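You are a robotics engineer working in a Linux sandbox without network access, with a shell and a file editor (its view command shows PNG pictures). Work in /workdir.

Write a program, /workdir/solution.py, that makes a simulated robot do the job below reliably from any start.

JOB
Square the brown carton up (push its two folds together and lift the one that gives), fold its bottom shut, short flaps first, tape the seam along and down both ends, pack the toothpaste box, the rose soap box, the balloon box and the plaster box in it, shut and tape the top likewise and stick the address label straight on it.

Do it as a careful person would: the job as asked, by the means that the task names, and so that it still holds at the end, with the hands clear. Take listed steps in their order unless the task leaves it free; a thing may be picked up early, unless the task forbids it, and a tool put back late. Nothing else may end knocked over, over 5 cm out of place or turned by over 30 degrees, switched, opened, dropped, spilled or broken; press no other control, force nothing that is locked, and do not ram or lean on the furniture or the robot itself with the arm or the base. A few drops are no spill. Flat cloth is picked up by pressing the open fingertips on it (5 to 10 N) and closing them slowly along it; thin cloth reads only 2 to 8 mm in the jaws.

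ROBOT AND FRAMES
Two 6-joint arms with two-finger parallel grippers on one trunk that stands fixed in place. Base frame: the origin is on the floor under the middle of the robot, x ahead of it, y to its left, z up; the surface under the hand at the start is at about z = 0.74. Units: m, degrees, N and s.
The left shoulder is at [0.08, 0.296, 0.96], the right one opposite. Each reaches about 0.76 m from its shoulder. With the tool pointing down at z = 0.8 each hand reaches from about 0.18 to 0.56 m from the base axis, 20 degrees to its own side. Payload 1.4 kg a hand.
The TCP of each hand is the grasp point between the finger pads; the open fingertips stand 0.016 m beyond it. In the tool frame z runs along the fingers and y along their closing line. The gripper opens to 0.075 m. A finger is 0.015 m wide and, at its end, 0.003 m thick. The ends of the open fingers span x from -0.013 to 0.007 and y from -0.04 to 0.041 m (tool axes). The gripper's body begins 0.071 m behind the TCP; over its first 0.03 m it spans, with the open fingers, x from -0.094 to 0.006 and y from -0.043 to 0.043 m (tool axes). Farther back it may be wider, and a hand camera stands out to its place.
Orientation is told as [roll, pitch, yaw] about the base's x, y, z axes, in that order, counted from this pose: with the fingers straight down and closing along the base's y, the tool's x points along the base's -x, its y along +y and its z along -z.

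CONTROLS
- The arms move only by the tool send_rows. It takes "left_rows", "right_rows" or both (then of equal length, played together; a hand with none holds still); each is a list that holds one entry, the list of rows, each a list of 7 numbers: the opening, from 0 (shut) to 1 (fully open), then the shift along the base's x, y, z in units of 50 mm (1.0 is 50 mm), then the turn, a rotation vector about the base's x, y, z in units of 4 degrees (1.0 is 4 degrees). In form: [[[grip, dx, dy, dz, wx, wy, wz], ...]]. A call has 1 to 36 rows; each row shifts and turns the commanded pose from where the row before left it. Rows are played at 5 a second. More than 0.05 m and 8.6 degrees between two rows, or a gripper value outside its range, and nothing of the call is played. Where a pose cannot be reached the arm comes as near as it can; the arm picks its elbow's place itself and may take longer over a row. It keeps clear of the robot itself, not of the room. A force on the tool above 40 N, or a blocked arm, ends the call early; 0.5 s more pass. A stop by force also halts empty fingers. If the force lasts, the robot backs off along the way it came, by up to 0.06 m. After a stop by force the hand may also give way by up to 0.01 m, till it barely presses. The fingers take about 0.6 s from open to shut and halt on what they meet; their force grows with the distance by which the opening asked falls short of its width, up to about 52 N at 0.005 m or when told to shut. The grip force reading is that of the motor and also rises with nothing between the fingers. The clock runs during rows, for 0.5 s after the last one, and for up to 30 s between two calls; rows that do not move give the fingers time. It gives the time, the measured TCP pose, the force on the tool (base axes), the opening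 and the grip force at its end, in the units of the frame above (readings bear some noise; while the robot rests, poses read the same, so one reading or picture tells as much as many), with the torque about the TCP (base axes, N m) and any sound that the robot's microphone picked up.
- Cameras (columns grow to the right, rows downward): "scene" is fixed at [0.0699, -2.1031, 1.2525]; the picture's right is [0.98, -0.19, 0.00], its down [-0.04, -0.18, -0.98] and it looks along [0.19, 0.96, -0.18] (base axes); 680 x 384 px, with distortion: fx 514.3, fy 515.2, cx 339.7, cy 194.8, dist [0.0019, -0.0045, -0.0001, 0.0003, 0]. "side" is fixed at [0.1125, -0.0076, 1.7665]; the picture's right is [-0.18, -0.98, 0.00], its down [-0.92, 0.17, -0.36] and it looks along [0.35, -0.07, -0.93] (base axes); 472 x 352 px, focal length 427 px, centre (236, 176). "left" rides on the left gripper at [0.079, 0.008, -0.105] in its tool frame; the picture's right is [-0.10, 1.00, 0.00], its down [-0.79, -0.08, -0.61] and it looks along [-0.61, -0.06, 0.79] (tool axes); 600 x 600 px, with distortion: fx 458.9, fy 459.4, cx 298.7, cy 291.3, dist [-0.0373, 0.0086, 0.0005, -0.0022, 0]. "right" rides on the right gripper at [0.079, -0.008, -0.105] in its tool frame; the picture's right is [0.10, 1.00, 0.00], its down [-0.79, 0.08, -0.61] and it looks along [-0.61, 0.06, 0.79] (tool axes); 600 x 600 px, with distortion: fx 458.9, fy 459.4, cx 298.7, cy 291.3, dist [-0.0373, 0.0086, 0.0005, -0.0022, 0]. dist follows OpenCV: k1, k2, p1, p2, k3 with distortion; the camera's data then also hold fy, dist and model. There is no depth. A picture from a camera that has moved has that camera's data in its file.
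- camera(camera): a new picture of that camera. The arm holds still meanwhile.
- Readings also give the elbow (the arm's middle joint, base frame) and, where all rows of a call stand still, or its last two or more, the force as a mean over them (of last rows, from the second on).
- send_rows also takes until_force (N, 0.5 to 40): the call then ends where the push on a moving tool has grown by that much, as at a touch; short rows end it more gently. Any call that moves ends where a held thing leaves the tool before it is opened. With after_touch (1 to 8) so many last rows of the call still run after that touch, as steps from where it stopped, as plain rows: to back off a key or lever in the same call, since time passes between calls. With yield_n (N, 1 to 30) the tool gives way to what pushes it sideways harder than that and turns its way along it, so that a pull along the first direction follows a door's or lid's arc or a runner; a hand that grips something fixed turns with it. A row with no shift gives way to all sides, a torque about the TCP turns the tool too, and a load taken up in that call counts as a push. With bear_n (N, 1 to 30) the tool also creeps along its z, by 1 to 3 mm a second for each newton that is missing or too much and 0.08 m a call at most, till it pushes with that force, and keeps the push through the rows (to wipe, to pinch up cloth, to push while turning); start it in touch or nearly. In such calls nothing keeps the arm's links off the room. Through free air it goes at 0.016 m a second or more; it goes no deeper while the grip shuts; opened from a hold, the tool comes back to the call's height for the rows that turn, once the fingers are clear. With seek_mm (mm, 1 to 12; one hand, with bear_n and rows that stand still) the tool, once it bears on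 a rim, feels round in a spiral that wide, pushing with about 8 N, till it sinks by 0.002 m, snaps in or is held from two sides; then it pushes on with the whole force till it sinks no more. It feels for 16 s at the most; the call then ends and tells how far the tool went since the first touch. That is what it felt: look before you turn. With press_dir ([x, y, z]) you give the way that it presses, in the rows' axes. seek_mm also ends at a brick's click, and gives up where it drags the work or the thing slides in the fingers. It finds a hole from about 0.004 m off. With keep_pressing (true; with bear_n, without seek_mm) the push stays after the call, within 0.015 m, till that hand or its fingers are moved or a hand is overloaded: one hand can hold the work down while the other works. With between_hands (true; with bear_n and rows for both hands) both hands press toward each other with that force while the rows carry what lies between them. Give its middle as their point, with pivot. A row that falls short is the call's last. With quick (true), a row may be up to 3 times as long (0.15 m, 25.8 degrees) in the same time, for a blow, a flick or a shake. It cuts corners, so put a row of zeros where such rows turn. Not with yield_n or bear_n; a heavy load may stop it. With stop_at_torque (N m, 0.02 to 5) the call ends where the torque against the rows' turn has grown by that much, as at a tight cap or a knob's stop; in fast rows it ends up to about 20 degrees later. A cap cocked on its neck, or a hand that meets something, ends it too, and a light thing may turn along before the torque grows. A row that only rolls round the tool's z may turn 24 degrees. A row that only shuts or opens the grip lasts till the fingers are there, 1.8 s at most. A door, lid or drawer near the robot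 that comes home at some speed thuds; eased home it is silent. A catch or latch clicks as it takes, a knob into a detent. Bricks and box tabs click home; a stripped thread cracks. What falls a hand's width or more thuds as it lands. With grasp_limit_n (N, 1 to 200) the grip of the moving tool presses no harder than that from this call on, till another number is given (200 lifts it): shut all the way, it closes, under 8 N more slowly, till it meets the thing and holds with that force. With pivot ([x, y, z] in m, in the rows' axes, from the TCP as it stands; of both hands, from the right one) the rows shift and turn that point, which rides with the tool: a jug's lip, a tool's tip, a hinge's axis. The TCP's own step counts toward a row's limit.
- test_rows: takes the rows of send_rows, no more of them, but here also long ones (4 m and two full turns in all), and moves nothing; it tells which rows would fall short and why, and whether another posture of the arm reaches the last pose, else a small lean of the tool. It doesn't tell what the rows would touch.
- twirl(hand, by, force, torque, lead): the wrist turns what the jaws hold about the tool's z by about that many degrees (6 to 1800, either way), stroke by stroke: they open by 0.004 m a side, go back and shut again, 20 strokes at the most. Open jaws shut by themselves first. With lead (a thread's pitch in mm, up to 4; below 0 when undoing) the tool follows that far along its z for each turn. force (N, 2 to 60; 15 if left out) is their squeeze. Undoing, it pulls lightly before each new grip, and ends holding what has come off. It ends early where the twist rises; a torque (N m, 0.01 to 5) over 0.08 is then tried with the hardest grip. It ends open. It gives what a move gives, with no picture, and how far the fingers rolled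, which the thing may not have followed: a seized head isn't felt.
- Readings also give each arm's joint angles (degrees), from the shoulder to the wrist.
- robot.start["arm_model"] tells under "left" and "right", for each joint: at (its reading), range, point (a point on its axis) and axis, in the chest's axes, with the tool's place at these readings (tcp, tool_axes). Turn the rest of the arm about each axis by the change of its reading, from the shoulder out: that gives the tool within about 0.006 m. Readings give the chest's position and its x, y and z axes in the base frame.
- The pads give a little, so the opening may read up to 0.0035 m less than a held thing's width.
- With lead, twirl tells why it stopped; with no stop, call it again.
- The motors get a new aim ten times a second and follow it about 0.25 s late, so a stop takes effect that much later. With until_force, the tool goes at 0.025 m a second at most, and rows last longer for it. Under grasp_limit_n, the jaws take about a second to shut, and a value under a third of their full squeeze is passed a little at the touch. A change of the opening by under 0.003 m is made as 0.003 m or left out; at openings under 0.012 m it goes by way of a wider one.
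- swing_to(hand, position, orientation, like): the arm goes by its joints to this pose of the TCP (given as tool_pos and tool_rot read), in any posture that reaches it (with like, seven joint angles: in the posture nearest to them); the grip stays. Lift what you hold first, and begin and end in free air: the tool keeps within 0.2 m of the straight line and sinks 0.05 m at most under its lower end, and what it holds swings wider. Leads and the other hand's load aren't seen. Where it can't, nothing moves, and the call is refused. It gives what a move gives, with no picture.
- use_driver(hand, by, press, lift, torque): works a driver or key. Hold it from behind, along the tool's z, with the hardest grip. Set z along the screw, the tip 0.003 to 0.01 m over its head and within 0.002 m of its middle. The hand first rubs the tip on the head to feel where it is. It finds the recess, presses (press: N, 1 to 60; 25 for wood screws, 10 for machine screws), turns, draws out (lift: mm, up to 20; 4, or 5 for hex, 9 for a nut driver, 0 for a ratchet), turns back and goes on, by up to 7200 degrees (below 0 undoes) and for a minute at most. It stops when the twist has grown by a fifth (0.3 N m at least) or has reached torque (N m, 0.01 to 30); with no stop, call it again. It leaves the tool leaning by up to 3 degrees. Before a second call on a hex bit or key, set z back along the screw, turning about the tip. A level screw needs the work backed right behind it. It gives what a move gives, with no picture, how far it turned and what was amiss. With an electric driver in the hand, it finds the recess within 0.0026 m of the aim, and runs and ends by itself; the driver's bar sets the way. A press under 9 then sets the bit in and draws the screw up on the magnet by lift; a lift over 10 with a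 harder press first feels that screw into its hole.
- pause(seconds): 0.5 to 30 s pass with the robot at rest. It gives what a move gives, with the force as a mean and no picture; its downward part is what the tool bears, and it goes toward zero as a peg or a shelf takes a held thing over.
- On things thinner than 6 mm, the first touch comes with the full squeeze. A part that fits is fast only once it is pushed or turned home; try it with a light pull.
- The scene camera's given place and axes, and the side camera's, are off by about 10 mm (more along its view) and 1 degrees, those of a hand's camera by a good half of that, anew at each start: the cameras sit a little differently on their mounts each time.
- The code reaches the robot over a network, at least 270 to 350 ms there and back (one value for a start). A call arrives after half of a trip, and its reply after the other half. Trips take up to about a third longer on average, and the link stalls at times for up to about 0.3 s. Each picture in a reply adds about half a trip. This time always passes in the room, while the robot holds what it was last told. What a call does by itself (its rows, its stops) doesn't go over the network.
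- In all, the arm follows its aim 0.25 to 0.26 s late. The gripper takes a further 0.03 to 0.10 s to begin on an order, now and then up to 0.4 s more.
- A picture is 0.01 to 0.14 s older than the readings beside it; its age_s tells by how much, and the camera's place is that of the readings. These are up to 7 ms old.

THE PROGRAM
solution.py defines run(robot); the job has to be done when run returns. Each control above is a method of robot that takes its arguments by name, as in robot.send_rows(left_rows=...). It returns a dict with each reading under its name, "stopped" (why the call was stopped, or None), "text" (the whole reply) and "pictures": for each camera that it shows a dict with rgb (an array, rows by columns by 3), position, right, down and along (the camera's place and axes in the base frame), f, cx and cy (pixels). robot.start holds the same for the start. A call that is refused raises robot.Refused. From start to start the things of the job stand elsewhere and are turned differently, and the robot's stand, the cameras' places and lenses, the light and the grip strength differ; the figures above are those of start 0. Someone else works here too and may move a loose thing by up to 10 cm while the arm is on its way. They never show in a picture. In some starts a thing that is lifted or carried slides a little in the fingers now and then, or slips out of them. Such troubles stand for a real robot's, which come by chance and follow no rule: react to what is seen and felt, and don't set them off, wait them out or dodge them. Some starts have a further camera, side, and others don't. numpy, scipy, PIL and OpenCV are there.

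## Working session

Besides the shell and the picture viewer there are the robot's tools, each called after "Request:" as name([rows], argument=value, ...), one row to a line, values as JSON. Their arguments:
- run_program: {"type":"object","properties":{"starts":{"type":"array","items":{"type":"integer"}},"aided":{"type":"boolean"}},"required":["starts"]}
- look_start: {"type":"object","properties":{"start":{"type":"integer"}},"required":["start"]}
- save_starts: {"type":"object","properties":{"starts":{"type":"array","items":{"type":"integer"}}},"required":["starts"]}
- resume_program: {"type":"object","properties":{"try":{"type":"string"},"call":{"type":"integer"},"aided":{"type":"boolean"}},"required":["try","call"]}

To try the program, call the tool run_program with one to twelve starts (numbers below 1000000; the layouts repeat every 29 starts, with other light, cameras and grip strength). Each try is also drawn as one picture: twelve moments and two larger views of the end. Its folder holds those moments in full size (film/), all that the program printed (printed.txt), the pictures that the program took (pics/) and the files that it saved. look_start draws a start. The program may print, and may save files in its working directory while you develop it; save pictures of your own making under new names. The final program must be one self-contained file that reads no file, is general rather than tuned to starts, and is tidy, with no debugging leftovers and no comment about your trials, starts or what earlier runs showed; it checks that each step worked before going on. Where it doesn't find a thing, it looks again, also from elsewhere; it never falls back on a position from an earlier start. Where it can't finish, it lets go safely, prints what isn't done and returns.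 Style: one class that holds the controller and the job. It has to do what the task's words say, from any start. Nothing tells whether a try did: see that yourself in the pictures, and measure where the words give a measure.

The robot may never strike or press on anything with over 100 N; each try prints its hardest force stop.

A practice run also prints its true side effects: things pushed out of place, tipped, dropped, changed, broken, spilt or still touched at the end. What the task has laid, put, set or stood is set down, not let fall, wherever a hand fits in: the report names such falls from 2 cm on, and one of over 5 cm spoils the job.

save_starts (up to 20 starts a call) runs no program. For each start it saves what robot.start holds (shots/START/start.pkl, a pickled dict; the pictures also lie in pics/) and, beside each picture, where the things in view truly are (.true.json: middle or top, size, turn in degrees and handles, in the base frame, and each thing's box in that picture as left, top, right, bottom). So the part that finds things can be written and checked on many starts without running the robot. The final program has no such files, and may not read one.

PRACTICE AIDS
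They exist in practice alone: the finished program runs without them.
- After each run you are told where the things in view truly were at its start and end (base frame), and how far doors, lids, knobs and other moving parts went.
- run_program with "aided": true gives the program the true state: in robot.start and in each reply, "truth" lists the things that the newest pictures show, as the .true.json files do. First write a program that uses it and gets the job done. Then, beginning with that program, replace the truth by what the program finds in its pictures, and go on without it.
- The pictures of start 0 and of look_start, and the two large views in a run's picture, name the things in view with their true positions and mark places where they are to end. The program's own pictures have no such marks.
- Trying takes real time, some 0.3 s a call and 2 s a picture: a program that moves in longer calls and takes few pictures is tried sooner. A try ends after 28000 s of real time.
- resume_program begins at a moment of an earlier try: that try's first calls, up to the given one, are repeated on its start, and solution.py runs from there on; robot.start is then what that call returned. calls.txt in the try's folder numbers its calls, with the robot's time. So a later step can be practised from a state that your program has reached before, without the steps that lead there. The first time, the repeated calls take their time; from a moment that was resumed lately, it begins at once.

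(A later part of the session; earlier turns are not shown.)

```bash
cd /workdir && cat dev/flip.py dev/pack.py dev/lab.py dev/e34.py dev/e35.py; cat src/dev.py; cat v/sim.py v/nb.py; cat rs.py
```

```text
def frame(C,T,ph=0,tilt=0): return pose(C)@turn(Z,T-90)@turn(X,tilt)@turn(Y,ph)
def flipway(C,T,C1,T1,sg=1,tilt=7):
    C1=np.r_[C1[:2],.7925]; W=[(C,T,0,0),(C+.02*Z,T,0,0)]
    for k in np.linspace(0,1,13):
        p=C+(C1-C)*k; p[2]=np.interp(180*k,[0,30,90,150,180],[.915,.94,.935,.90,.86]); W.append((p,T+(T1-T)*k,sg*180*k,tilt))
    return W+[(C1+.025*Z,T1,sg*180,0),(C1,T1,sg*180,0)]
def crank(w,ro,gap=0,tilt=7):
    K=frame(*w); T=K@aimed([0,.1235+gap,-.018],-Y,x=X)@turn(Z,ro)@pose(-TIP*Z)
    return turn(level(w[1]-90),tilt-w[3],apply(T,TIP*Z)+.03*Z)@T
def pivot(w,be,dn,ro,gap=0):
    K=frame(*w); u=level(w[1]); f=np.cross(u,Z); z=(f*cos(be)+u*sin(be))*cos(dn)-Z*sin(dn)
    return aimed(apply(K,[0,-.1235-gap,-.018]),z,x=-f)@turn(Z,ro)@pose(-TIP*Z)
def flip(c,C,u,C1,T1,sg=1,ro=0,be=50,dn=10,F=15):
    W=flipway(C,bearing(u),C1,T1,sg); extra=0
    def at(w,gap=0,F=0,up=0):
        n=frame(*w)[:3,1]; U=pose(up*Z)
        return dict(left=(c.pushing('left',U@crank(w,ro,gap),-F*n+(F>0)*.5*Z),.9),right=(c.pushing('right',U@pivot(w,be,dn,0,gap),F*n+(F>0)*.5*Z),0))
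    def many(L): return {h:[a[h] for a in L] for h in HANDS}
    def rep(t,*cs): c.pic('side',*cs); print(t,c.at('left'),c.at('right'),np.round(c.reading['left_wrist_torque'],2),c.truth['brown carton right wall'].get('axis'),c.brief('inside','right wall'))
    c.swing(**at(W[0],.05,0,.12)); c.move(**at(W[0],.03)); c.move(**many([at(W[0]),at(W[0],0,F)]),speed=.006); rep('squeeze','scene')
    for i in range(2):
        got=(c.force('left')-c.force('right'))@u/2
        if abs(got-F)<2.5: break
        extra-=(F-got)/1500; c.move(**at(W[0],extra,F),speed=.004); rep('more')
    c.move(**many([at(K,extra,F) for K in W[1:3]]),speed=.01,spin=5); rep('up','scene')
    for a,b in ((3,6),(6,9),(9,12),(12,15)):
        c.move(**many([at(K,extra,F) for K in W[a:b]]),speed=.015,spin=6); rep('ph%.0f'%W[b-1][2],'scene')
    c.move(**at(W[-2],extra,F),speed=.01); rep('low')
    c.move(**at(W[-1],extra,F),speed=.004); rep('down')
    c.move(**many([at(W[-1],extra),at(W[-1],.025)]),speed=.008); c.move(**at(W[-1],.06,0,.15)); rep('off','scene'); print(c.brief('carton'))
def putgun(c,G):
    H=grasp(0,1); up=lambda z: c.pushing('right',pose(z*Z)@G@H)
    c.swing(right=up(.2),pace=.7); c.move(right=up(.03),speed=.02); c.move(right=up(.0),speed=.006); print(c.at('right'))
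    c.load['right']=(0,np.zeros(3)); c.move(right=up(0)); c.set_jaws('right',.7); c.move(right=up(.1)); c.pic('side'); print(c.brief('gun'))
SIZES={'toothpaste box':(.135,.038,.032),'rose soap box':(.082,.054,.03),'balloon box':(.072,.048,.036),'plaster box':(.078,.05,.026)}
SPOTS={'toothpaste box':('left',.034,-.005,0),'rose soap box':('left',-.024,.046,0),'balloon box':('left',-.022,-.05,0),'plaster box':('right',0,0,.034)}
def open_boxes(K):
    return [(K@pose((x*.0845,0,.043)),(.007,.247,.19)) for x in (-1,1)]+[(K@pose((0,y*.1195,.043)),(.176,.007,.186)) for y in (-1,1)]
def boxpose(c,n):
    t=c.truth[n]; return pose(t['centre'])@turn(Z,t['yaw'])
def obstacles(c,skip=()):
    L=c.truth['address label']; o=[(pose([.05,0,.8]),(.2,.8,.18)),(pose(L['centre'])@turn(Z,L['yaw'])@pose((0,.0265,-.038)),(.12,.118,.075)),(pose(L['centre'])@turn(Z,L['yaw']),(.076,.114,.002))]
    return o+[(boxpose(c,n),SIZES[n]) for n in SIZES if n not in skip]
def plan_pack(c,n,K,done,verbose=True):
    h,v,e,z=SPOTS[n]; l,w,t=SIZES[n]; B=boxpose(c,n); op=(w+.009)/.075; walls=open_boxes(K); obs=obstacles(c,done+[n])+walls
    def grip(al,off): return turn(Y,al,(off,0,t/2-.019))@aimed((off,0,t/2-.019),-Z,x=X)@pose(-TIP*Z)
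    res=[]
    for al in range(-25,46,5):
        for off in (-.018,0,.018):
            H=grip(al,off); picks=[B@turn(Z,r)@H for r in (0,180)]
            pk=max((min(c.margin(h,P,pose(.06*Z)@P)/1000,clearance(c.body(h,P,min(1,op+.2))[2:],obs)),i) for i,P in enumerate(picks))
            if pk[0]<-.005: continue
            for ro in (0,7,14):
                for nod in (-20,-10,0,10,20):
                    ro_=-ro*np.sign(v); S=K@pose((v,e,-.044+z+t/2+w/2*sin(ro)+l/2*sin(abs(nod))))@turn(Y,ro_)@turn(Z,90*HANDS[h])@turn(Y,nod)
                    P=S@H; m=c.margin(h,P,pose(.15*Z)@P)
                    if m<0: continue
                    cl=clearance(c.body(h,P,op)[2:],walls)
                    res.append((min(pk[0]+.004,m/500,cl,.012)-.0002*abs(nod)-.0001*ro-.1*abs(off),pk[0],m,cl,al,off,ro,nod,picks[pk[1]],P))
    r=max(res,key=lambda r:r[0])
    if verbose: print(n,'pick %.0f reach %.0f cl %.0f'%(r[1]*1000,r[2],r[3]*1000),r[4:8])
    return h,r[-2],r[-1],op
def pack(c,C,u):
    K=frame(C,bearing(u)); done=[]
    for n in SIZES:
        h,A,P,op=plan_pack(c,n,K,done); up=lambda z,T: pose(z*Z)@T; hi=lambda T: up(.975-apply(T,TIP*Z)[2],T)
        c.swing(**{h:(hi(A),min(1,op+.25))}); c.move(**{h:up(.04,A)}); c.move(**{h:A},speed=.012); c.set_jaws(h,0,grasp_limit_n=9); w=c.width(h)
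        c.move(**{h:hi(A)}); c.swing(**{h:hi(P)}); c.pic('side',h); f0=c.force(h)
        c.move(**{h:up(.03,P)},speed=.015); c.move(**{h:up(.003,P)},speed=.008); c.pic('side'); print(n,'%.0f'%(w*1000),c.at(h),mm(apply(P,TIP*Z)),np.round(f0),c.brief(n,'inside'))
        c.set_jaws(h,op); c.move(**{h:hi(P)},speed=.02); c.swing(**{h:pose((.33,.3*HANDS[h],1.02),np.diag([-1,1,-1]))}); c.pic('side'); print('   ',c.brief(n,'inside')); done.append(n)
def nip(p,a,tilt,sg=1,back=0):
    z=a*cos(tilt)-Z*sin(tilt); return aimed(p,z,x=sg*np.cross(Z,a))@pose(-(TIP+back)*Z)
def lrep(c,tag,*cs):
    c.pic('side',*cs); t=c.truth['address label']; print(tag,c.at('left'),mm(t['centre']),t['yaw'],t['tilt'],t['size'],t['foot_top_z'],re.findall('heard: (.*)',c.reading['text']))
def run(robot):
    c=Dev(robot); L=np.array([.535,.24,.815]); a=level(0); p=L-.043*a
    c.swing(left=(nip(p+.06*Z,a,30,1,.05),.35),right=look(c,'right',L-.03*X,[0,1,-.15],.33))
    c.move(left=[nip(p-.04*a,a,30),nip(p,a,30)],speed=.01); lrep(c,'at','left','right')
    c.set_jaws('left',0,grasp_limit_n=15); lrep(c,'shut','left','right')
    for d,z in ((0,.015),(0,.035),(0,.06),(.0,.10),(0,.15)):
        c.move(left=nip(p+d*a+z*Z,a,30),speed=.008); lrep(c,'up%d'%(z*1000),'right')
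    c.pic('left')
def run(robot):
    c=Dev(robot); C=np.array([.463,-.112,.845]); u=level(103); f=np.cross(u,Z); S=C-.038*f
    def Lh(ang,z=0,tilt=30): return nip(S-.057*u+.101*(u*cos(ang)+Z*sin(ang))+z*Z,-u,tilt)
    def R(e,z=0,F=0,v=0): return c.pushing('right',aimed(S+e*u+v*f+z*Z,-Z*cos(25)+u*sin(25),x=-u)@pose(-TIP*Z),-F*Z),0
    print(c.margin('left',Lh(42,.03),Lh(5)),c.margin('right',R(-.04)[0],R(.05)[0]))
    c.move(right=pose(.15*Z)@c.aim['right']); c.swing(right=R(-.15,.15)); c.swing(left=Lh(42,.04)); lrep(c,'hover','right')
    c.move(left=Lh(42,.0),speed=.008); lrep(c,'touch','right')
    c.move(left=[Lh(30),Lh(20)],speed=.008); lrep(c,'20','right')
    c.move(left=[Lh(10,tilt=32),Lh(6,tilt=33)],speed=.008); lrep(c,'6','right','scene')
    c.swing(right=R(-.045,.04)); c.move(right=[R(-.045),R(-.045,0,5)],speed=.008); lrep(c,'press '+c.at('right'),'right','scene')
    c.move(right=R(-.0,0,5),speed=.008); lrep(c,'wipe '+c.at('right'),'right','scene')
    c.set_jaws('left',.16); lrep(c,'open','right')
    c.move(left=pose(.035*u+.005*Z)@c.aim['left'],speed=.006); lrep(c,'back','right','scene')
    c.move(left=pose(.08*u+.06*Z)@c.aim['left']); c.move(right=R(.052,0,5),speed=.008); lrep(c,'wipe '+c.at('right'),'right')
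    c.move(right=[R(.052),R(.052,.08)]); c.swing(right=R(-.03,.17)); lrep(c,'end','right','scene'); print(c.brief('carton'))


import re, pickle, time, traceback
RESUME=''
np.set_printoptions(suppress=True,linewidth=170,precision=1)
def mm(v): return np.round(np.array(v)*1000).astype(int)
TN={'carton':'brown carton right wall','label':'address label','tape gun':'blue tape gun'}
class Tap:
    Refused=None
    def __init__(s,robot): s.r=robot; s.start=robot.start; s.Refused=robot.Refused; s.n=0; s.truth={}; s.fresh=[]; s.note(robot.start,'start',{})
    def note(s,rep,name,kw):
        if rep.get('truth') is not None and rep.get('pictures'):
            for t in rep['truth']: s.truth[t['name']]=t
            s.fresh=[t['name'] for t in rep['truth']]
        r=dict(rep); r['pictures']={k:{a:b for a,b in p.items() if a!='rgb'} for k,p in (rep.get('pictures') or {}).items()}
        with open('replies.pkl','ab') as f: pickle.dump((s.n,name,kw,r),f)
    def __getattr__(s,name):
        def call(**kw):
            rep=getattr(s.r,name)(**kw); s.n+=1; s.note(rep,name,kw)
            if name=='send_rows':
                if rep['stopped'] and 'as much as was asked' not in rep['stopped']: print(f"   STOP #{s.n}",rep['stopped'][:120])
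                for l in rep['text'].split('\n'):
                    if l and not re.match(r"(heard|stops so|clock|left_|right_|chest|left joints|right joints|stopped)",l): print(f"   >> #{s.n}",l[:160])
            return rep
        return call
class Dev(Packer):
    verbose=False
    def __init__(s,robot):
        super().__init__(robot if 'plain' in vars(type(robot)) else Tap(robot)); s.stage=0
        if RESUME and robot.start['clock']>1:
            st,n,truth=pickle.loads(bytes.fromhex(RESUME)); s.__dict__.update(st); s.robot.n=n; s.robot.truth=truth
    def save(s):
        with open('state.pkl','ab') as f: pickle.dump(({k:v for k,v in s.__dict__.items() if k not in ('robot','reading','views')},s.robot.n,s.robot.truth),f)
    def play(s,paths,**kw):
        for h,P in paths.items():
            m,T=min(((s.margin(h,T),T) for T,_ in P),key=lambda a:a[0])
            if m<-4: print(f"   !! #{s.robot.n} reach {h} {m:.0f}",mm(T[:3,3]),np.round(s.joints(h,T)).astype(int))
        ok=super().play(paths,**kw); s.save(); return ok
    def true_place(s,name):
        T=s.robot.truth
        if name=='carton':
            if not all(f'brown carton {w} wall' in s.robot.fresh for w in ('left','right')): return None
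            a,b=[np.array(T[f'brown carton {w} wall']['centre']) for w in ('left','right')]; return on_table(*((a+b)/2)[:2],wrap(bearing(a-b)-90,180))
        t=T.get(TN.get(name,name))
        if t and t['name'] in s.robot.fresh: return on_table(*t['centre'][:2],t['yaw']+90*(name=='label'))
    def err(s,name,T=None):
        T=s.places[name] if T is None else T; P=s.true_place(name)
        return '?' if P is None else f"{mm(T[:2,3]-P[:2,3])}{wrap(bearing(T[:,0])-bearing(P[:,0]),180):.1f}"
    def note(s,name,*a):
        if not s.verbose: return
        if name=='calibration': print('  cal',a[1],[s.offsets[h] for h in HANDS])
        else: print('  ',name,mm(a[0][:2,3]),'%.0f'%bearing(a[0][:,0]),'err',s.err(name,a[0]),'sd %.1f %.1f n %d ev %.2f'%(a[1][:2].max()*1000,a[1][2],a[2],a[3]))
    def brief(s,*keys):
        o=[]
        for n in sorted(s.robot.fresh):
            t=s.robot.truth[n]
            if any(k in n for k in keys):
                m=''.join(w[0] for w in n.split()[2:]) if 'carton' in n else n.split()[-2]
                o.append(f"{m}:{t['now']:.0f}" if 'now' in t else f"{m or 'C'}:{mm(t.get('centre',t.get('top')))}y{t.get('yaw'):.0f}t{t.get('tilt')}")
        return ' '.join(o)
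    def peek(s,*cs):
        for c in cs or ('side',): s.robot.camera(camera=c)
    def at(s,h): return f"{h[0]} tip{mm(s.fingertip(h))} F{np.round(s.force(h)).astype(int)} w{s.width(h)*1000:.0f}"
# offline stand-in robot: perfect tracking, flat-colour renderer; after the survey it draws the program's own belief
exec(open('/workdir/v/nb.py').read()); exec(open('/workdir/src/dev.py').read())
LAY2=pickle.load(open('/workdir/tmp/lay2.pkl','rb'))
RGB={'green':(150,172,152),'brown':(190,148,98),'teal':(40,150,150),'pink':(215,120,155),'yellow':(200,170,50),'blue':(70,120,200),'orange':(200,120,35),'white':(225,220,212),'black':(22,28,38),'dark':(45,45,45)}
FACES=[np.roll([[-.5,-.5,s],[.5,-.5,s],[.5,.5,s],[-.5,.5,s]],k,1) for k in range(3) for s in (-.5,.5)]
LENSES={h:lens_of(h) for h in HANDS}
NOM=Packer(FakeRobot)
class Sim:
    plain=True; Refused=RuntimeError
    def __init__(s,k,seed=0,err=1):
        st=pickle.load(open(f'/workdir/shots/{k}/start.pkl','rb')); rng=np.random.default_rng(seed+100*k); P,tab,feet=LAY2[k]
        s.P=dict(P); s.n=0; s.truth={}; s.fresh=[]; s.c=None; s.belief=False; s.rows=0; s.pics=0
        s.tab=SimpleNamespace(near=min(np.median(feet[[1,2,3,9,10,11,12],0])-.49,.37),left=tab.left,right=tab.left-1.18); s.feet=feet
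        s.q={h:np.delete(st[h+'_joint angles'],2).astype(float) for h in HANDS}; s.cmd={h:Packer.nominal(h,s.q[h])[0] for h in HANDS}; s.w={h:1. for h in HANDS}
        s.off={h:err*rng.normal(0,[.7,.7,.7,2,2,2]) for h in HANDS}; s.mnt={h:pose(err*rng.normal(0,[.004,.004,.008]),spun(err*rng.normal(0,.45,3))) for h in HANDS}
        s.start=s.reply(); s.start['clock']=0
        s.back=[block(pose((min(x,s.tab.near+.49),y,TABLE))@turn(Y,25 if 3<=i<=7 else 0),(.15,.095,.28 if 3<=i<=7 else .05),(.075,0,.14 if 3<=i<=7 else .025)) for i,(x,y) in enumerate(feet)]
    def reply(s):
        r=dict(stopped=None,text='heard: rip',clock=s.rows/5)
        for h in HANDS:
            T=Packer.nominal(h,s.q[h])[0]; r.update({h+'_tool_pos':T[:3,3],h+'_tool_rot':Rotation.from_matrix(T[:3,:3]*(-1,1,-1)).as_euler('xyz',degrees=True),h+'_force':[0,0,0],h+'_gripper_width':JAW*s.w[h],h+'_joint angles':np.insert(s.q[h],2,0),h+'_finger_force':0})
        return r
    def true(s,h):
        q=s.q[h]+s.off[h]; return q+LINK_SAG*sum(s.c.weights(h,q))
    def send_rows(s,**kw):
        s.n+=1; n=len(next(v for k,v in kw.items() if k.endswith('_rows'))[0]); s.rows+=n; worst=1
        for i in range(n):
            for h in HANDS:
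                if h+'_rows' in kw:
                    r=np.array(kw[h+'_rows'][0][i]); s.w[h]=r[0]; s.cmd[h]=pose(s.cmd[h][:3,3]+.05*r[1:4],spun(4*r[4:])@s.cmd[h][:3,:3]); s.q[h]=NOM.joints(h,s.cmd[h])
                    s.q[h]+=np.degrees(s.c.weights(h,s.q[h])[1]/MOTOR_STIFFNESS)
            s.watch()
        return s.reply()
    def watch(s): pass
    def camera(s,camera):
        h=camera; s.n+=1; s.pics+=1
        if h not in HANDS: return {}
        L=LENSES[h]; K=Packer.nominal(h,s.true(h))[0]@L.mount@s.mnt[h]; Ki=inverse(K); c=s.c; t=s.tab
        im=np.full((600,600,3),(140,135,130),np.uint8)
        def poly(P,col):
            Q=[]
            for a,b in zip(P,np.roll(P,-1,0)):
                if a[2]>.02: Q.append(a)
                if (a[2]>.02)!=(b[2]>.02): Q.append(a+(b-a)*(.02-a[2])/(b[2]-a[2]))
            if len(Q)>2: Q=np.array(Q); cv2.fillPoly(im,[np.round((Q[:,:2]/Q[:,2:]*L.f+L.centre)*8).astype(np.int32)],col,cv2.LINE_8,3)
        poly(apply(Ki,[[t.near,t.right,TABLE],[t.near+.7,t.right,TABLE],[t.near+.7,t.left,TABLE],[t.near,t.left,TABLE]]),RGB['green'])
        P=c.places if s.belief else s.P; parts=[p for n in P for p in c.parts(n,P[n])]+[('white',s.back)]+s.extra(); F=[]
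        for col,blocks in parts:
            for B in Ki@np.array(blocks):
                eye=inverse(B)[:3,3]
                F+=[(length(apply(B,f).mean(0))-.05*(col=='white'),apply(B,f),RGB[col]) for f in FACES if f.mean(0)@eye>.25]
        for d,Pf,col in sorted(F,key=lambda f:-f[0]): poly(Pf,col)
        o=c.other(h)
        for b in moved(Ki,c.body(o,s.true(o))):
            if b[2]>.06: cv2.circle(im,tuple(int(v) for v in b[:2]/b[2]*L.f+L.centre),int(b[3]/b[2]*459),RGB['dark'],-1)
        im[L.dark]=RGB['dark']; G=Packer.nominal(h,s.q[h])[0]@L.mount; s.last=im
        return dict(pictures={h:dict(rgb=im,position=G[:3,3],right=G[:3,0],down=G[:3,1],along=G[:3,2],f=L.f[0],fy=L.f[1],cx=L.centre[0],cy=L.centre[1],dist=np.zeros(5))})
    def extra(s): return []
class SimDev(Dev):
    def __init__(s,robot): robot.c=s; s.held={h:None for h in HANDS}; super().__init__(robot)
    def save(s): pass
    def true_place(s,name): return s.robot.P.get(name)
if __name__=='__main__':
    for k in map(int,sys.argv[1:]):
        r=Sim(k); c=SimDev(r); t=time.process_time(); c.survey()
        print(k,'cpu %.0f'%(time.process_time()-t),r.n,mm(list(vars(c.table).values())),[c.offsets[h]-r.off[h] for h in HANDS],*[n[:4]+c.err(n) for n in c.places])
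import glob,pickle,sys,time
exec(''.join(open(f).read() for f in sorted(glob.glob('/workdir/src/p[0-9]*.py'))))
from PIL import Image
np.set_printoptions(suppress=True,linewidth=170,precision=2)
I4=np.eye(4)
def mm(v): return np.round(np.array(v)*1000).astype(int)
class FakeRobot: start=pickle.load(open('/workdir/shots/3/start.pkl','rb'))
LAY=pickle.load(open('/workdir/tmp/layouts.pkl','rb')); LAY=LAY if isinstance(LAY,dict) else dict(enumerate(LAY))
def truth_places(T):
    P={}
    for n in BOXES:
        if n in T: P[n]=on_table(*T[n]['centre'][:2],T[n]['yaw'])
    if 'address label' in T: t=T['address label']; P['label']=on_table(*t['centre'][:2],t['yaw']+90)
    if 'blue tape gun' in T: t=T['blue tape gun']; P['tape gun']=on_table(*t['centre'][:2],t['yaw'])
    t=T['brown carton inside']; P['carton']=on_table(*t['top'][:2],t['yaw']+90)@pose((.045,-.085,0))
    return P
def lens_of(h):
    p=FakeRobot.start['pictures'][h]; v=develop(p); r=FakeRobot.start
    read=pose(r[h+'_tool_pos'],Rotation.from_euler('xyz',r[h+'_tool_rot'],degrees=True).as_matrix()*(-1,1,-1))
    return SimpleNamespace(mount=inverse(read)@v.camera,f=v.f,centre=v.centre,dist=v.dist,dark=v.masks['dark'])
def draw(v,items,ms=None):
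    im=np.clip(v.rgb,0,255).astype(np.uint8).copy()
    for blocks in items:
        for B in inverse(v.camera)@np.array(blocks):
            for e in CUBE_EDGES:
                P=project(v,apply(B,e[0]+np.linspace(0,1,8)[:,None]*(e[1]-e[0])))
                for a,b in zip(P,P[1:]):
                    if min(a.min(),b.min())>-90: cv2.line(im,tuple((a*16).astype(int)),tuple((b*16).astype(int)),(255,0,0),1,cv2.LINE_AA,4)
    return im[::-1,::-1]
#!/usr/bin/env python3
# ./rs.py TRY CALL : after mk.sh, embeds the Dev state of that moment in solution.py
import sys,pickle
tr,call=sys.argv[1],int(sys.argv[2]); best=None
with open(f'/workdir/runs/{tr}/state.pkl','rb') as f:
    try:
        while True:
            st=pickle.load(f)
            if st[1]<=call: best=st
    except EOFError: pass
best=(best[0],call,best[2]); best[0].pop('stage',None) if len(sys.argv)>3 else None
if len(sys.argv)>3: best[0]['stage']=int(sys.argv[3])
s=open('/workdir/solution.py').read().replace("RESUME=''","RESUME='%s'"%pickle.dumps(best).hex()); open('/workdir/solution.py','w').write(s); print('stage',best[0]['stage'])
```

```bash
cd /workdir && cat runs/054_start3/printed.txt | cut -c1-200 | head -30; cat runs/056_start3/printed.txt | cut -c1-220 | head -30; cat runs/057_start3/printed.txt | cut -c1-200 | head -50; cat runs/061_start3/printed.txt | cut -c1-220 | head -20; cat tmp/ed.py
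```

```text
r tip[ 453 -512  752] F[0 0 4] w22
tape:[ 446 -458  769]y79t0
[ 458 -118  876] 106.4293014515334
squeeze l tip[423   1 877] F[-2 13  1] w68 r tip[ 489 -234  859] F[  3 -13   0] w0 [-0.47 -0.1   0.09] [0.02, -0.06, 1.0] i:[ 460 -120  928]y-75tNone rw:92
up l tip[421   2 915] F[-2 14 -1] w68 r tip[ 488 -231  882] F[  5 -14  -4] w0 [ 0.03 -0.05  0.02] [0.08, -0.11, 0.99] i:[ 461 -120  957]y-75tNone rw:92
ph45 l tip[419  -3 940] F[-5 17 -1] w68 r tip[ 479 -237  911] F[  6 -18  -4] w0 [ 0.09 -0.07 -0.1 ] [0.75, 0.1, 0.65] i:[ 492 -114  963]y-78tNone rw:92
ph90 l tip[424  -4 952] F[-5 18  2] w68 r tip[ 473 -241  920] F[  5 -16  -4] w0 [ 0.12  0.05 -0.12] [0.98, 0.19, -0.06] i:[ 506 -111  932]y-79tNone rw:92
ph135 l tip[443  -4 939] F[-5 18  1] w68 r tip[ 479 -242  906] F[  2 -18  -1] w0 [ 0.08 -0.01  0.  ] [0.66, 0.19, -0.73] i:[ 498 -112  878]y-82tNone rw:92
ph180 l tip[469  -3 893] F[-1 17  0] w68 r tip[ 489 -242  866] F[  1 -17   0] w0 [ 0.33  0.   -0.1 ] [-0.07, 0.11, -0.99] i:[ 470 -116  819]y-87tNone rw:92
low l tip[466   3 846] F[-2 16  4] w68 r tip[ 487 -238  832] F[  0 -16  -2] w0 [-0.6  -0.03  0.06] [-0.04, 0.07, -1.0] i:[ 469 -114  779]y-87tNone rw:92
   >> 350s the left wrist leant on something, up to 31 N
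   >> 350s hardest press of base, trunk or arm so far: 31 N
down l tip[468   2 827] F[-6 16  6] w68 r tip[ 489 -239  810] F[  1 -14   1] w0 [ 0.15 -0.11 -0.11] [0.0, 0.08, -1.0] i:[ 474 -113  760]y-86tNone rw:92
   STOP 352s stopped in row 4 (left hand): the arm was blocked (hand on something outside); the commanded pose is now the m
   >> 352s the left wrist leant on something, up to 37 N
   >> 352s hardest press of base, trunk or arm so far: 31 N
   >> 354s hardest press of base, trunk or arm so far: 31 N
off l tip[462  66 958] F[ 0 -1 -1] w68 r tip[ 495 -301  960] F[0 0 0] w0 [-0.01 -0.04  0.09] [0.0, 0.0, -1.0] i:[ 475 -120  748]y-86tNone rw:92
C:[ 562 -114  792]y-86t90 btf:1 ftf:-0 i:[ 475 -120  748]y-86tNone lbf:90 ltf:2 lw:92 rbf:90 rtf:0 rw:92
[402 -32 792] 88.35671934550723
toothpaste box pick 3 reach 19 cl 7 (10, -0.018, 14, 0)
toothpaste box 38 l tip[435 -58 772] F[-1  3  1] w38 [437 -56 766] [ 2. -2.  1.] i:[403 -36 748]y-92tNone toothpaste:[434 -37 769]y89t14
  !! 404s reach left -21 [433 -53 990] [ 48  59  14  90  93 -45]
    i:[403 -36 748]y-92tNone toothpaste:[437 -38 763]y90t0
rose soap box pick 2 reach 25 cl -4 (15, 0, 0, 0)
   STOP 432s stopped in row 4 (left hand): the force on the tool passed its limit at 41 N (the readings are from after the 
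rose soap box 54 l tip[389  50 791] F[-1 -2 16] w54 [380  15 759] [ 1. -2. -0.] i:[409 -32 751]y-89tNone soap:[388  50 790]y91t8
    i:[409 -32 748]y-89tNone soap:[389  50 762]y89t0
balloon box pick 29 reach 16 cl 9 (25, 0, 7, 0)
balloon box 47 l tip[379 -82 774] F[ 0  0 -1] w47 [379 -81 768] [-3.  2. -2.] balloon:[378 -79 772]y90t6
  !! 464s reach left -20 [381 -75 989] [ 45  59  14  94  68 -42]
    balloon:[376 -79 765]y90t0 i:[409 -32 748]y-89tNone
plaster box pick 19 reach 8 cl 4 (10, -0.018, 0, 0)
plaster box 51 r tip[404 -13 794] F[0 0 0] w51 [403 -14 789] [1. 1. 0.] plaster:[400 -28 799]y90t6
  !! 496s reach right -3 [403 -17 991] [ 41  47  35  91  83 -47]
    plaster:[402 -27 795]y90t4
[ 462 -108  792] 99.1922430928458
shorts l tip[481 -25 811] F[ 0 -2  2] w0 r tip[ 510 -182  813] F[0 1 4] w0 btf:-1 ftf:-1 ltf:133 rtf:121
turned l tip[481 -34 832] F[ 1 -2  1] w0 r tip[ 464 -149  973] F[-1  0  0] w0 btf:-1 ftf:-1 ltf:108 rtf:65
bridge l tip[481 -34 832] F[ 0 -1  1] w0 r tip[445 -57 830] F[-2 -1  3] w0 btf:-1 ftf:-1 ltf:108 rtf:102
fork l tip[532  -9 899] F[-3  1  1] w49 r tip[445 -57 830] F[0 0 4] w0 btf:-1 ftf:-1 ltf:100 rtf:102
lean l tip[493 -15 880] F[3 0 7] w3 r tip[445 -56 831] F[-1 -1  3] w0 btf:-1 ftf:46 ltf:99 rtf:101
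out l tip[492 -15 880] F[ 1 -1  7] w3 r tip[364 -73 913] F[-2 -1 -1] w0 btf:1 ftf:46 ltf:85 rtf:89
far1 l tip[476 -15 877] F[3 4 9] w33 r tip[369 -62 910] F[-4 -2  1] w0 btf:6 ftf:47 ltf:85 rtf:89
near l tip[470 -18 875] F[3 0 5] w33 r tip[ 434 -119  843] F[0 3 6] w0 btf:90 ftf:55 ltf:90 rtf:90
far l tip[450 -20 845] F[ 0  1 16] w56 r tip[ 434 -120  842] F[0 3 5] w0 btf:90 ftf:90 ltf:90 rtf:90
held l tip[449 -20 845] F[ 0  0 16] w56 r tip[ 445 -195  925] F[ 0  0 -2] w0 btf:90 ftf:90 ltf:90 rtf:90
  !! 587s reach right -4 [ 451 -516  961] [-34  49  39  92  90  67]
btf:53 ftf:53 ltf:88 rtf:88
[ 462 -110  845] 103.52316065041602 l tip[ 463 -129  841] F[-3  2 24] w70 btf:90 ftf:90 ltf:90 rtf:90
air [-160   -2  -47] [-150   -1  -38] [-1  0 -2] btf:90
press [-137    2  -48] [-135    3  -39] [ 3 -6 -2] rip btf:90
up [-85 -13   9] [-77 -14  17] [ 1  0 -6] rip btf:90
hover [-112   10   30] [-104   10   38] [ 1  0 -2] btf:90
land [-113   -9    2] [-103  -11   11] [-2  0  0] btf:90
roll [-67   4  10] [-56   1  12] [ 0 -2  4] rip, rip btf:90
firm [-69   0   7] [-56   1  11] [2 0 6] btf:90
roll [-30   7  13] [-15   5  12] [-1 -3 10] rip, rip btf:90
roll [ 5  8 20] [15  0 12] [ 1 -2  8] rip btf:90
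roll [42  0 23] [46 -6 11] [ 1 -2  5] rip, rip btf:90
roll [88 -3 25] [ 89 -11  11] [ 0 -3  7] rip, rip btf:90
roll [97 -2 25] [98 -4 12] [-1 -3  6] btf:90
drop [165   1 -13] [172   1 -21] [-1 -3 -2] rip btf:90
hang [152  -3  -8] [154  -6 -19] [ 0 -2 -4] btf:90
l tip[441 -59 837] F[-1  1 24] w38
near [144  -3 -11] [147  -6 -21] [ 0  2 -4] btf:90
press [132  -5  -8] [137  -4 -19] [ 0 10 -6] rip btf:90
down [129   0 -43] [137  -1 -52] [-2  7 -3] rip btf:90
off [161   4 -52] [165   5 -63] [ 0 -1 -3] btf:90
away [191   0 102] [206   4  96] [ 1  4 -5] snap btf:90
away [-302    1  154] [-298   15  162] [-1  1 -4] 
7.435005804053532 30.43806630597325
hover l tip[ 422 -102  953] F[ 1 -2 -1] w0 [ 426 -133  918] -165.0 43 [0.076, 0.114, 0.0] [0.881, 0.955] []
touch l tip[ 421 -102  913] F[0 0 1] w0 [ 425 -135  880] -165.0 41 [0.076, 0.114, 0.0] [0.844, 0.915] []
20 l tip[416 -83 879] F[ 0 -1  0] w0 [ 422 -124  863] -165.0 18 [0.076, 0.114, 0.0] [0.844, 0.882] []
6 l tip[416 -80 861] F[-1  2  3] w0 [ 423 -123  855] -166.0 1 [0.076, 0.114, 0.0] [0.844, 0.865] []
press r tip[ 435 -167  845] F[-1  0  7] w0 l tip[416 -80 861] F[-1  0  3] w0 [ 423 -123  855] -166.0 0 [0.076, 0.114, 0.0] [0.844, 0.865] []
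wipe r tip[ 428 -146  843] F[ 0 -5  8] w0 l tip[416 -80 861] F[-1  2  3] w0 [ 423 -123  855] -166.0 0 [0.076, 0.114, 0.0] [0.844, 0.865] []
open l tip[415 -78 857] F[0 1 1] w12 [ 422 -120  850] -166.0 0 [0.076, 0.114, 0.0] [0.844, 0.856] []
back l tip[407 -42 858] F[-1 -1 -1] w12 [ 422 -120  845] -166.0 0 [0.076, 0.114, 0.0] [0.844, 0.845] []
  !! 780s reach left -5 [387  47 929] [  27    2  139   -5   50 -123]
wipe r tip[415 -84 844] F[ 1 -4  9] w0 l tip[389  33 919] F[-1  0  0] w12 [413 -65 845] -169.0 0 [0.076, 0.114, 0.0] [0.844, 0.845] []
end l tip[390  33 919] F[-1  1  0] w12 [412 -65 845] -169.0 0 [0.076, 0.114, 0.0] [0.844, 0.845] []
C:[540 -44 792]y-80t90 bbf:90 btf:90 bw:89 fbf:90 ftf:90 ltf:90 lw:91 rtf:90 rw:91
def sub(f,*pairs):
    s=open('/workdir/'+f).read()
    for a,b in zip(pairs[::2],pairs[1::2]):
        assert s.count(a)==1,(f,a,s.count(a)); s=s.replace(a,b)
    open('/workdir/'+f,'w').write(s)
def between(f,a,b,new):
    s=open('/workdir/'+f).read(); i=s.index(a); j=s.index(b,i) if b else len(s); open('/workdir/'+f,'w').write(s[:i]+new+s[j:])
```

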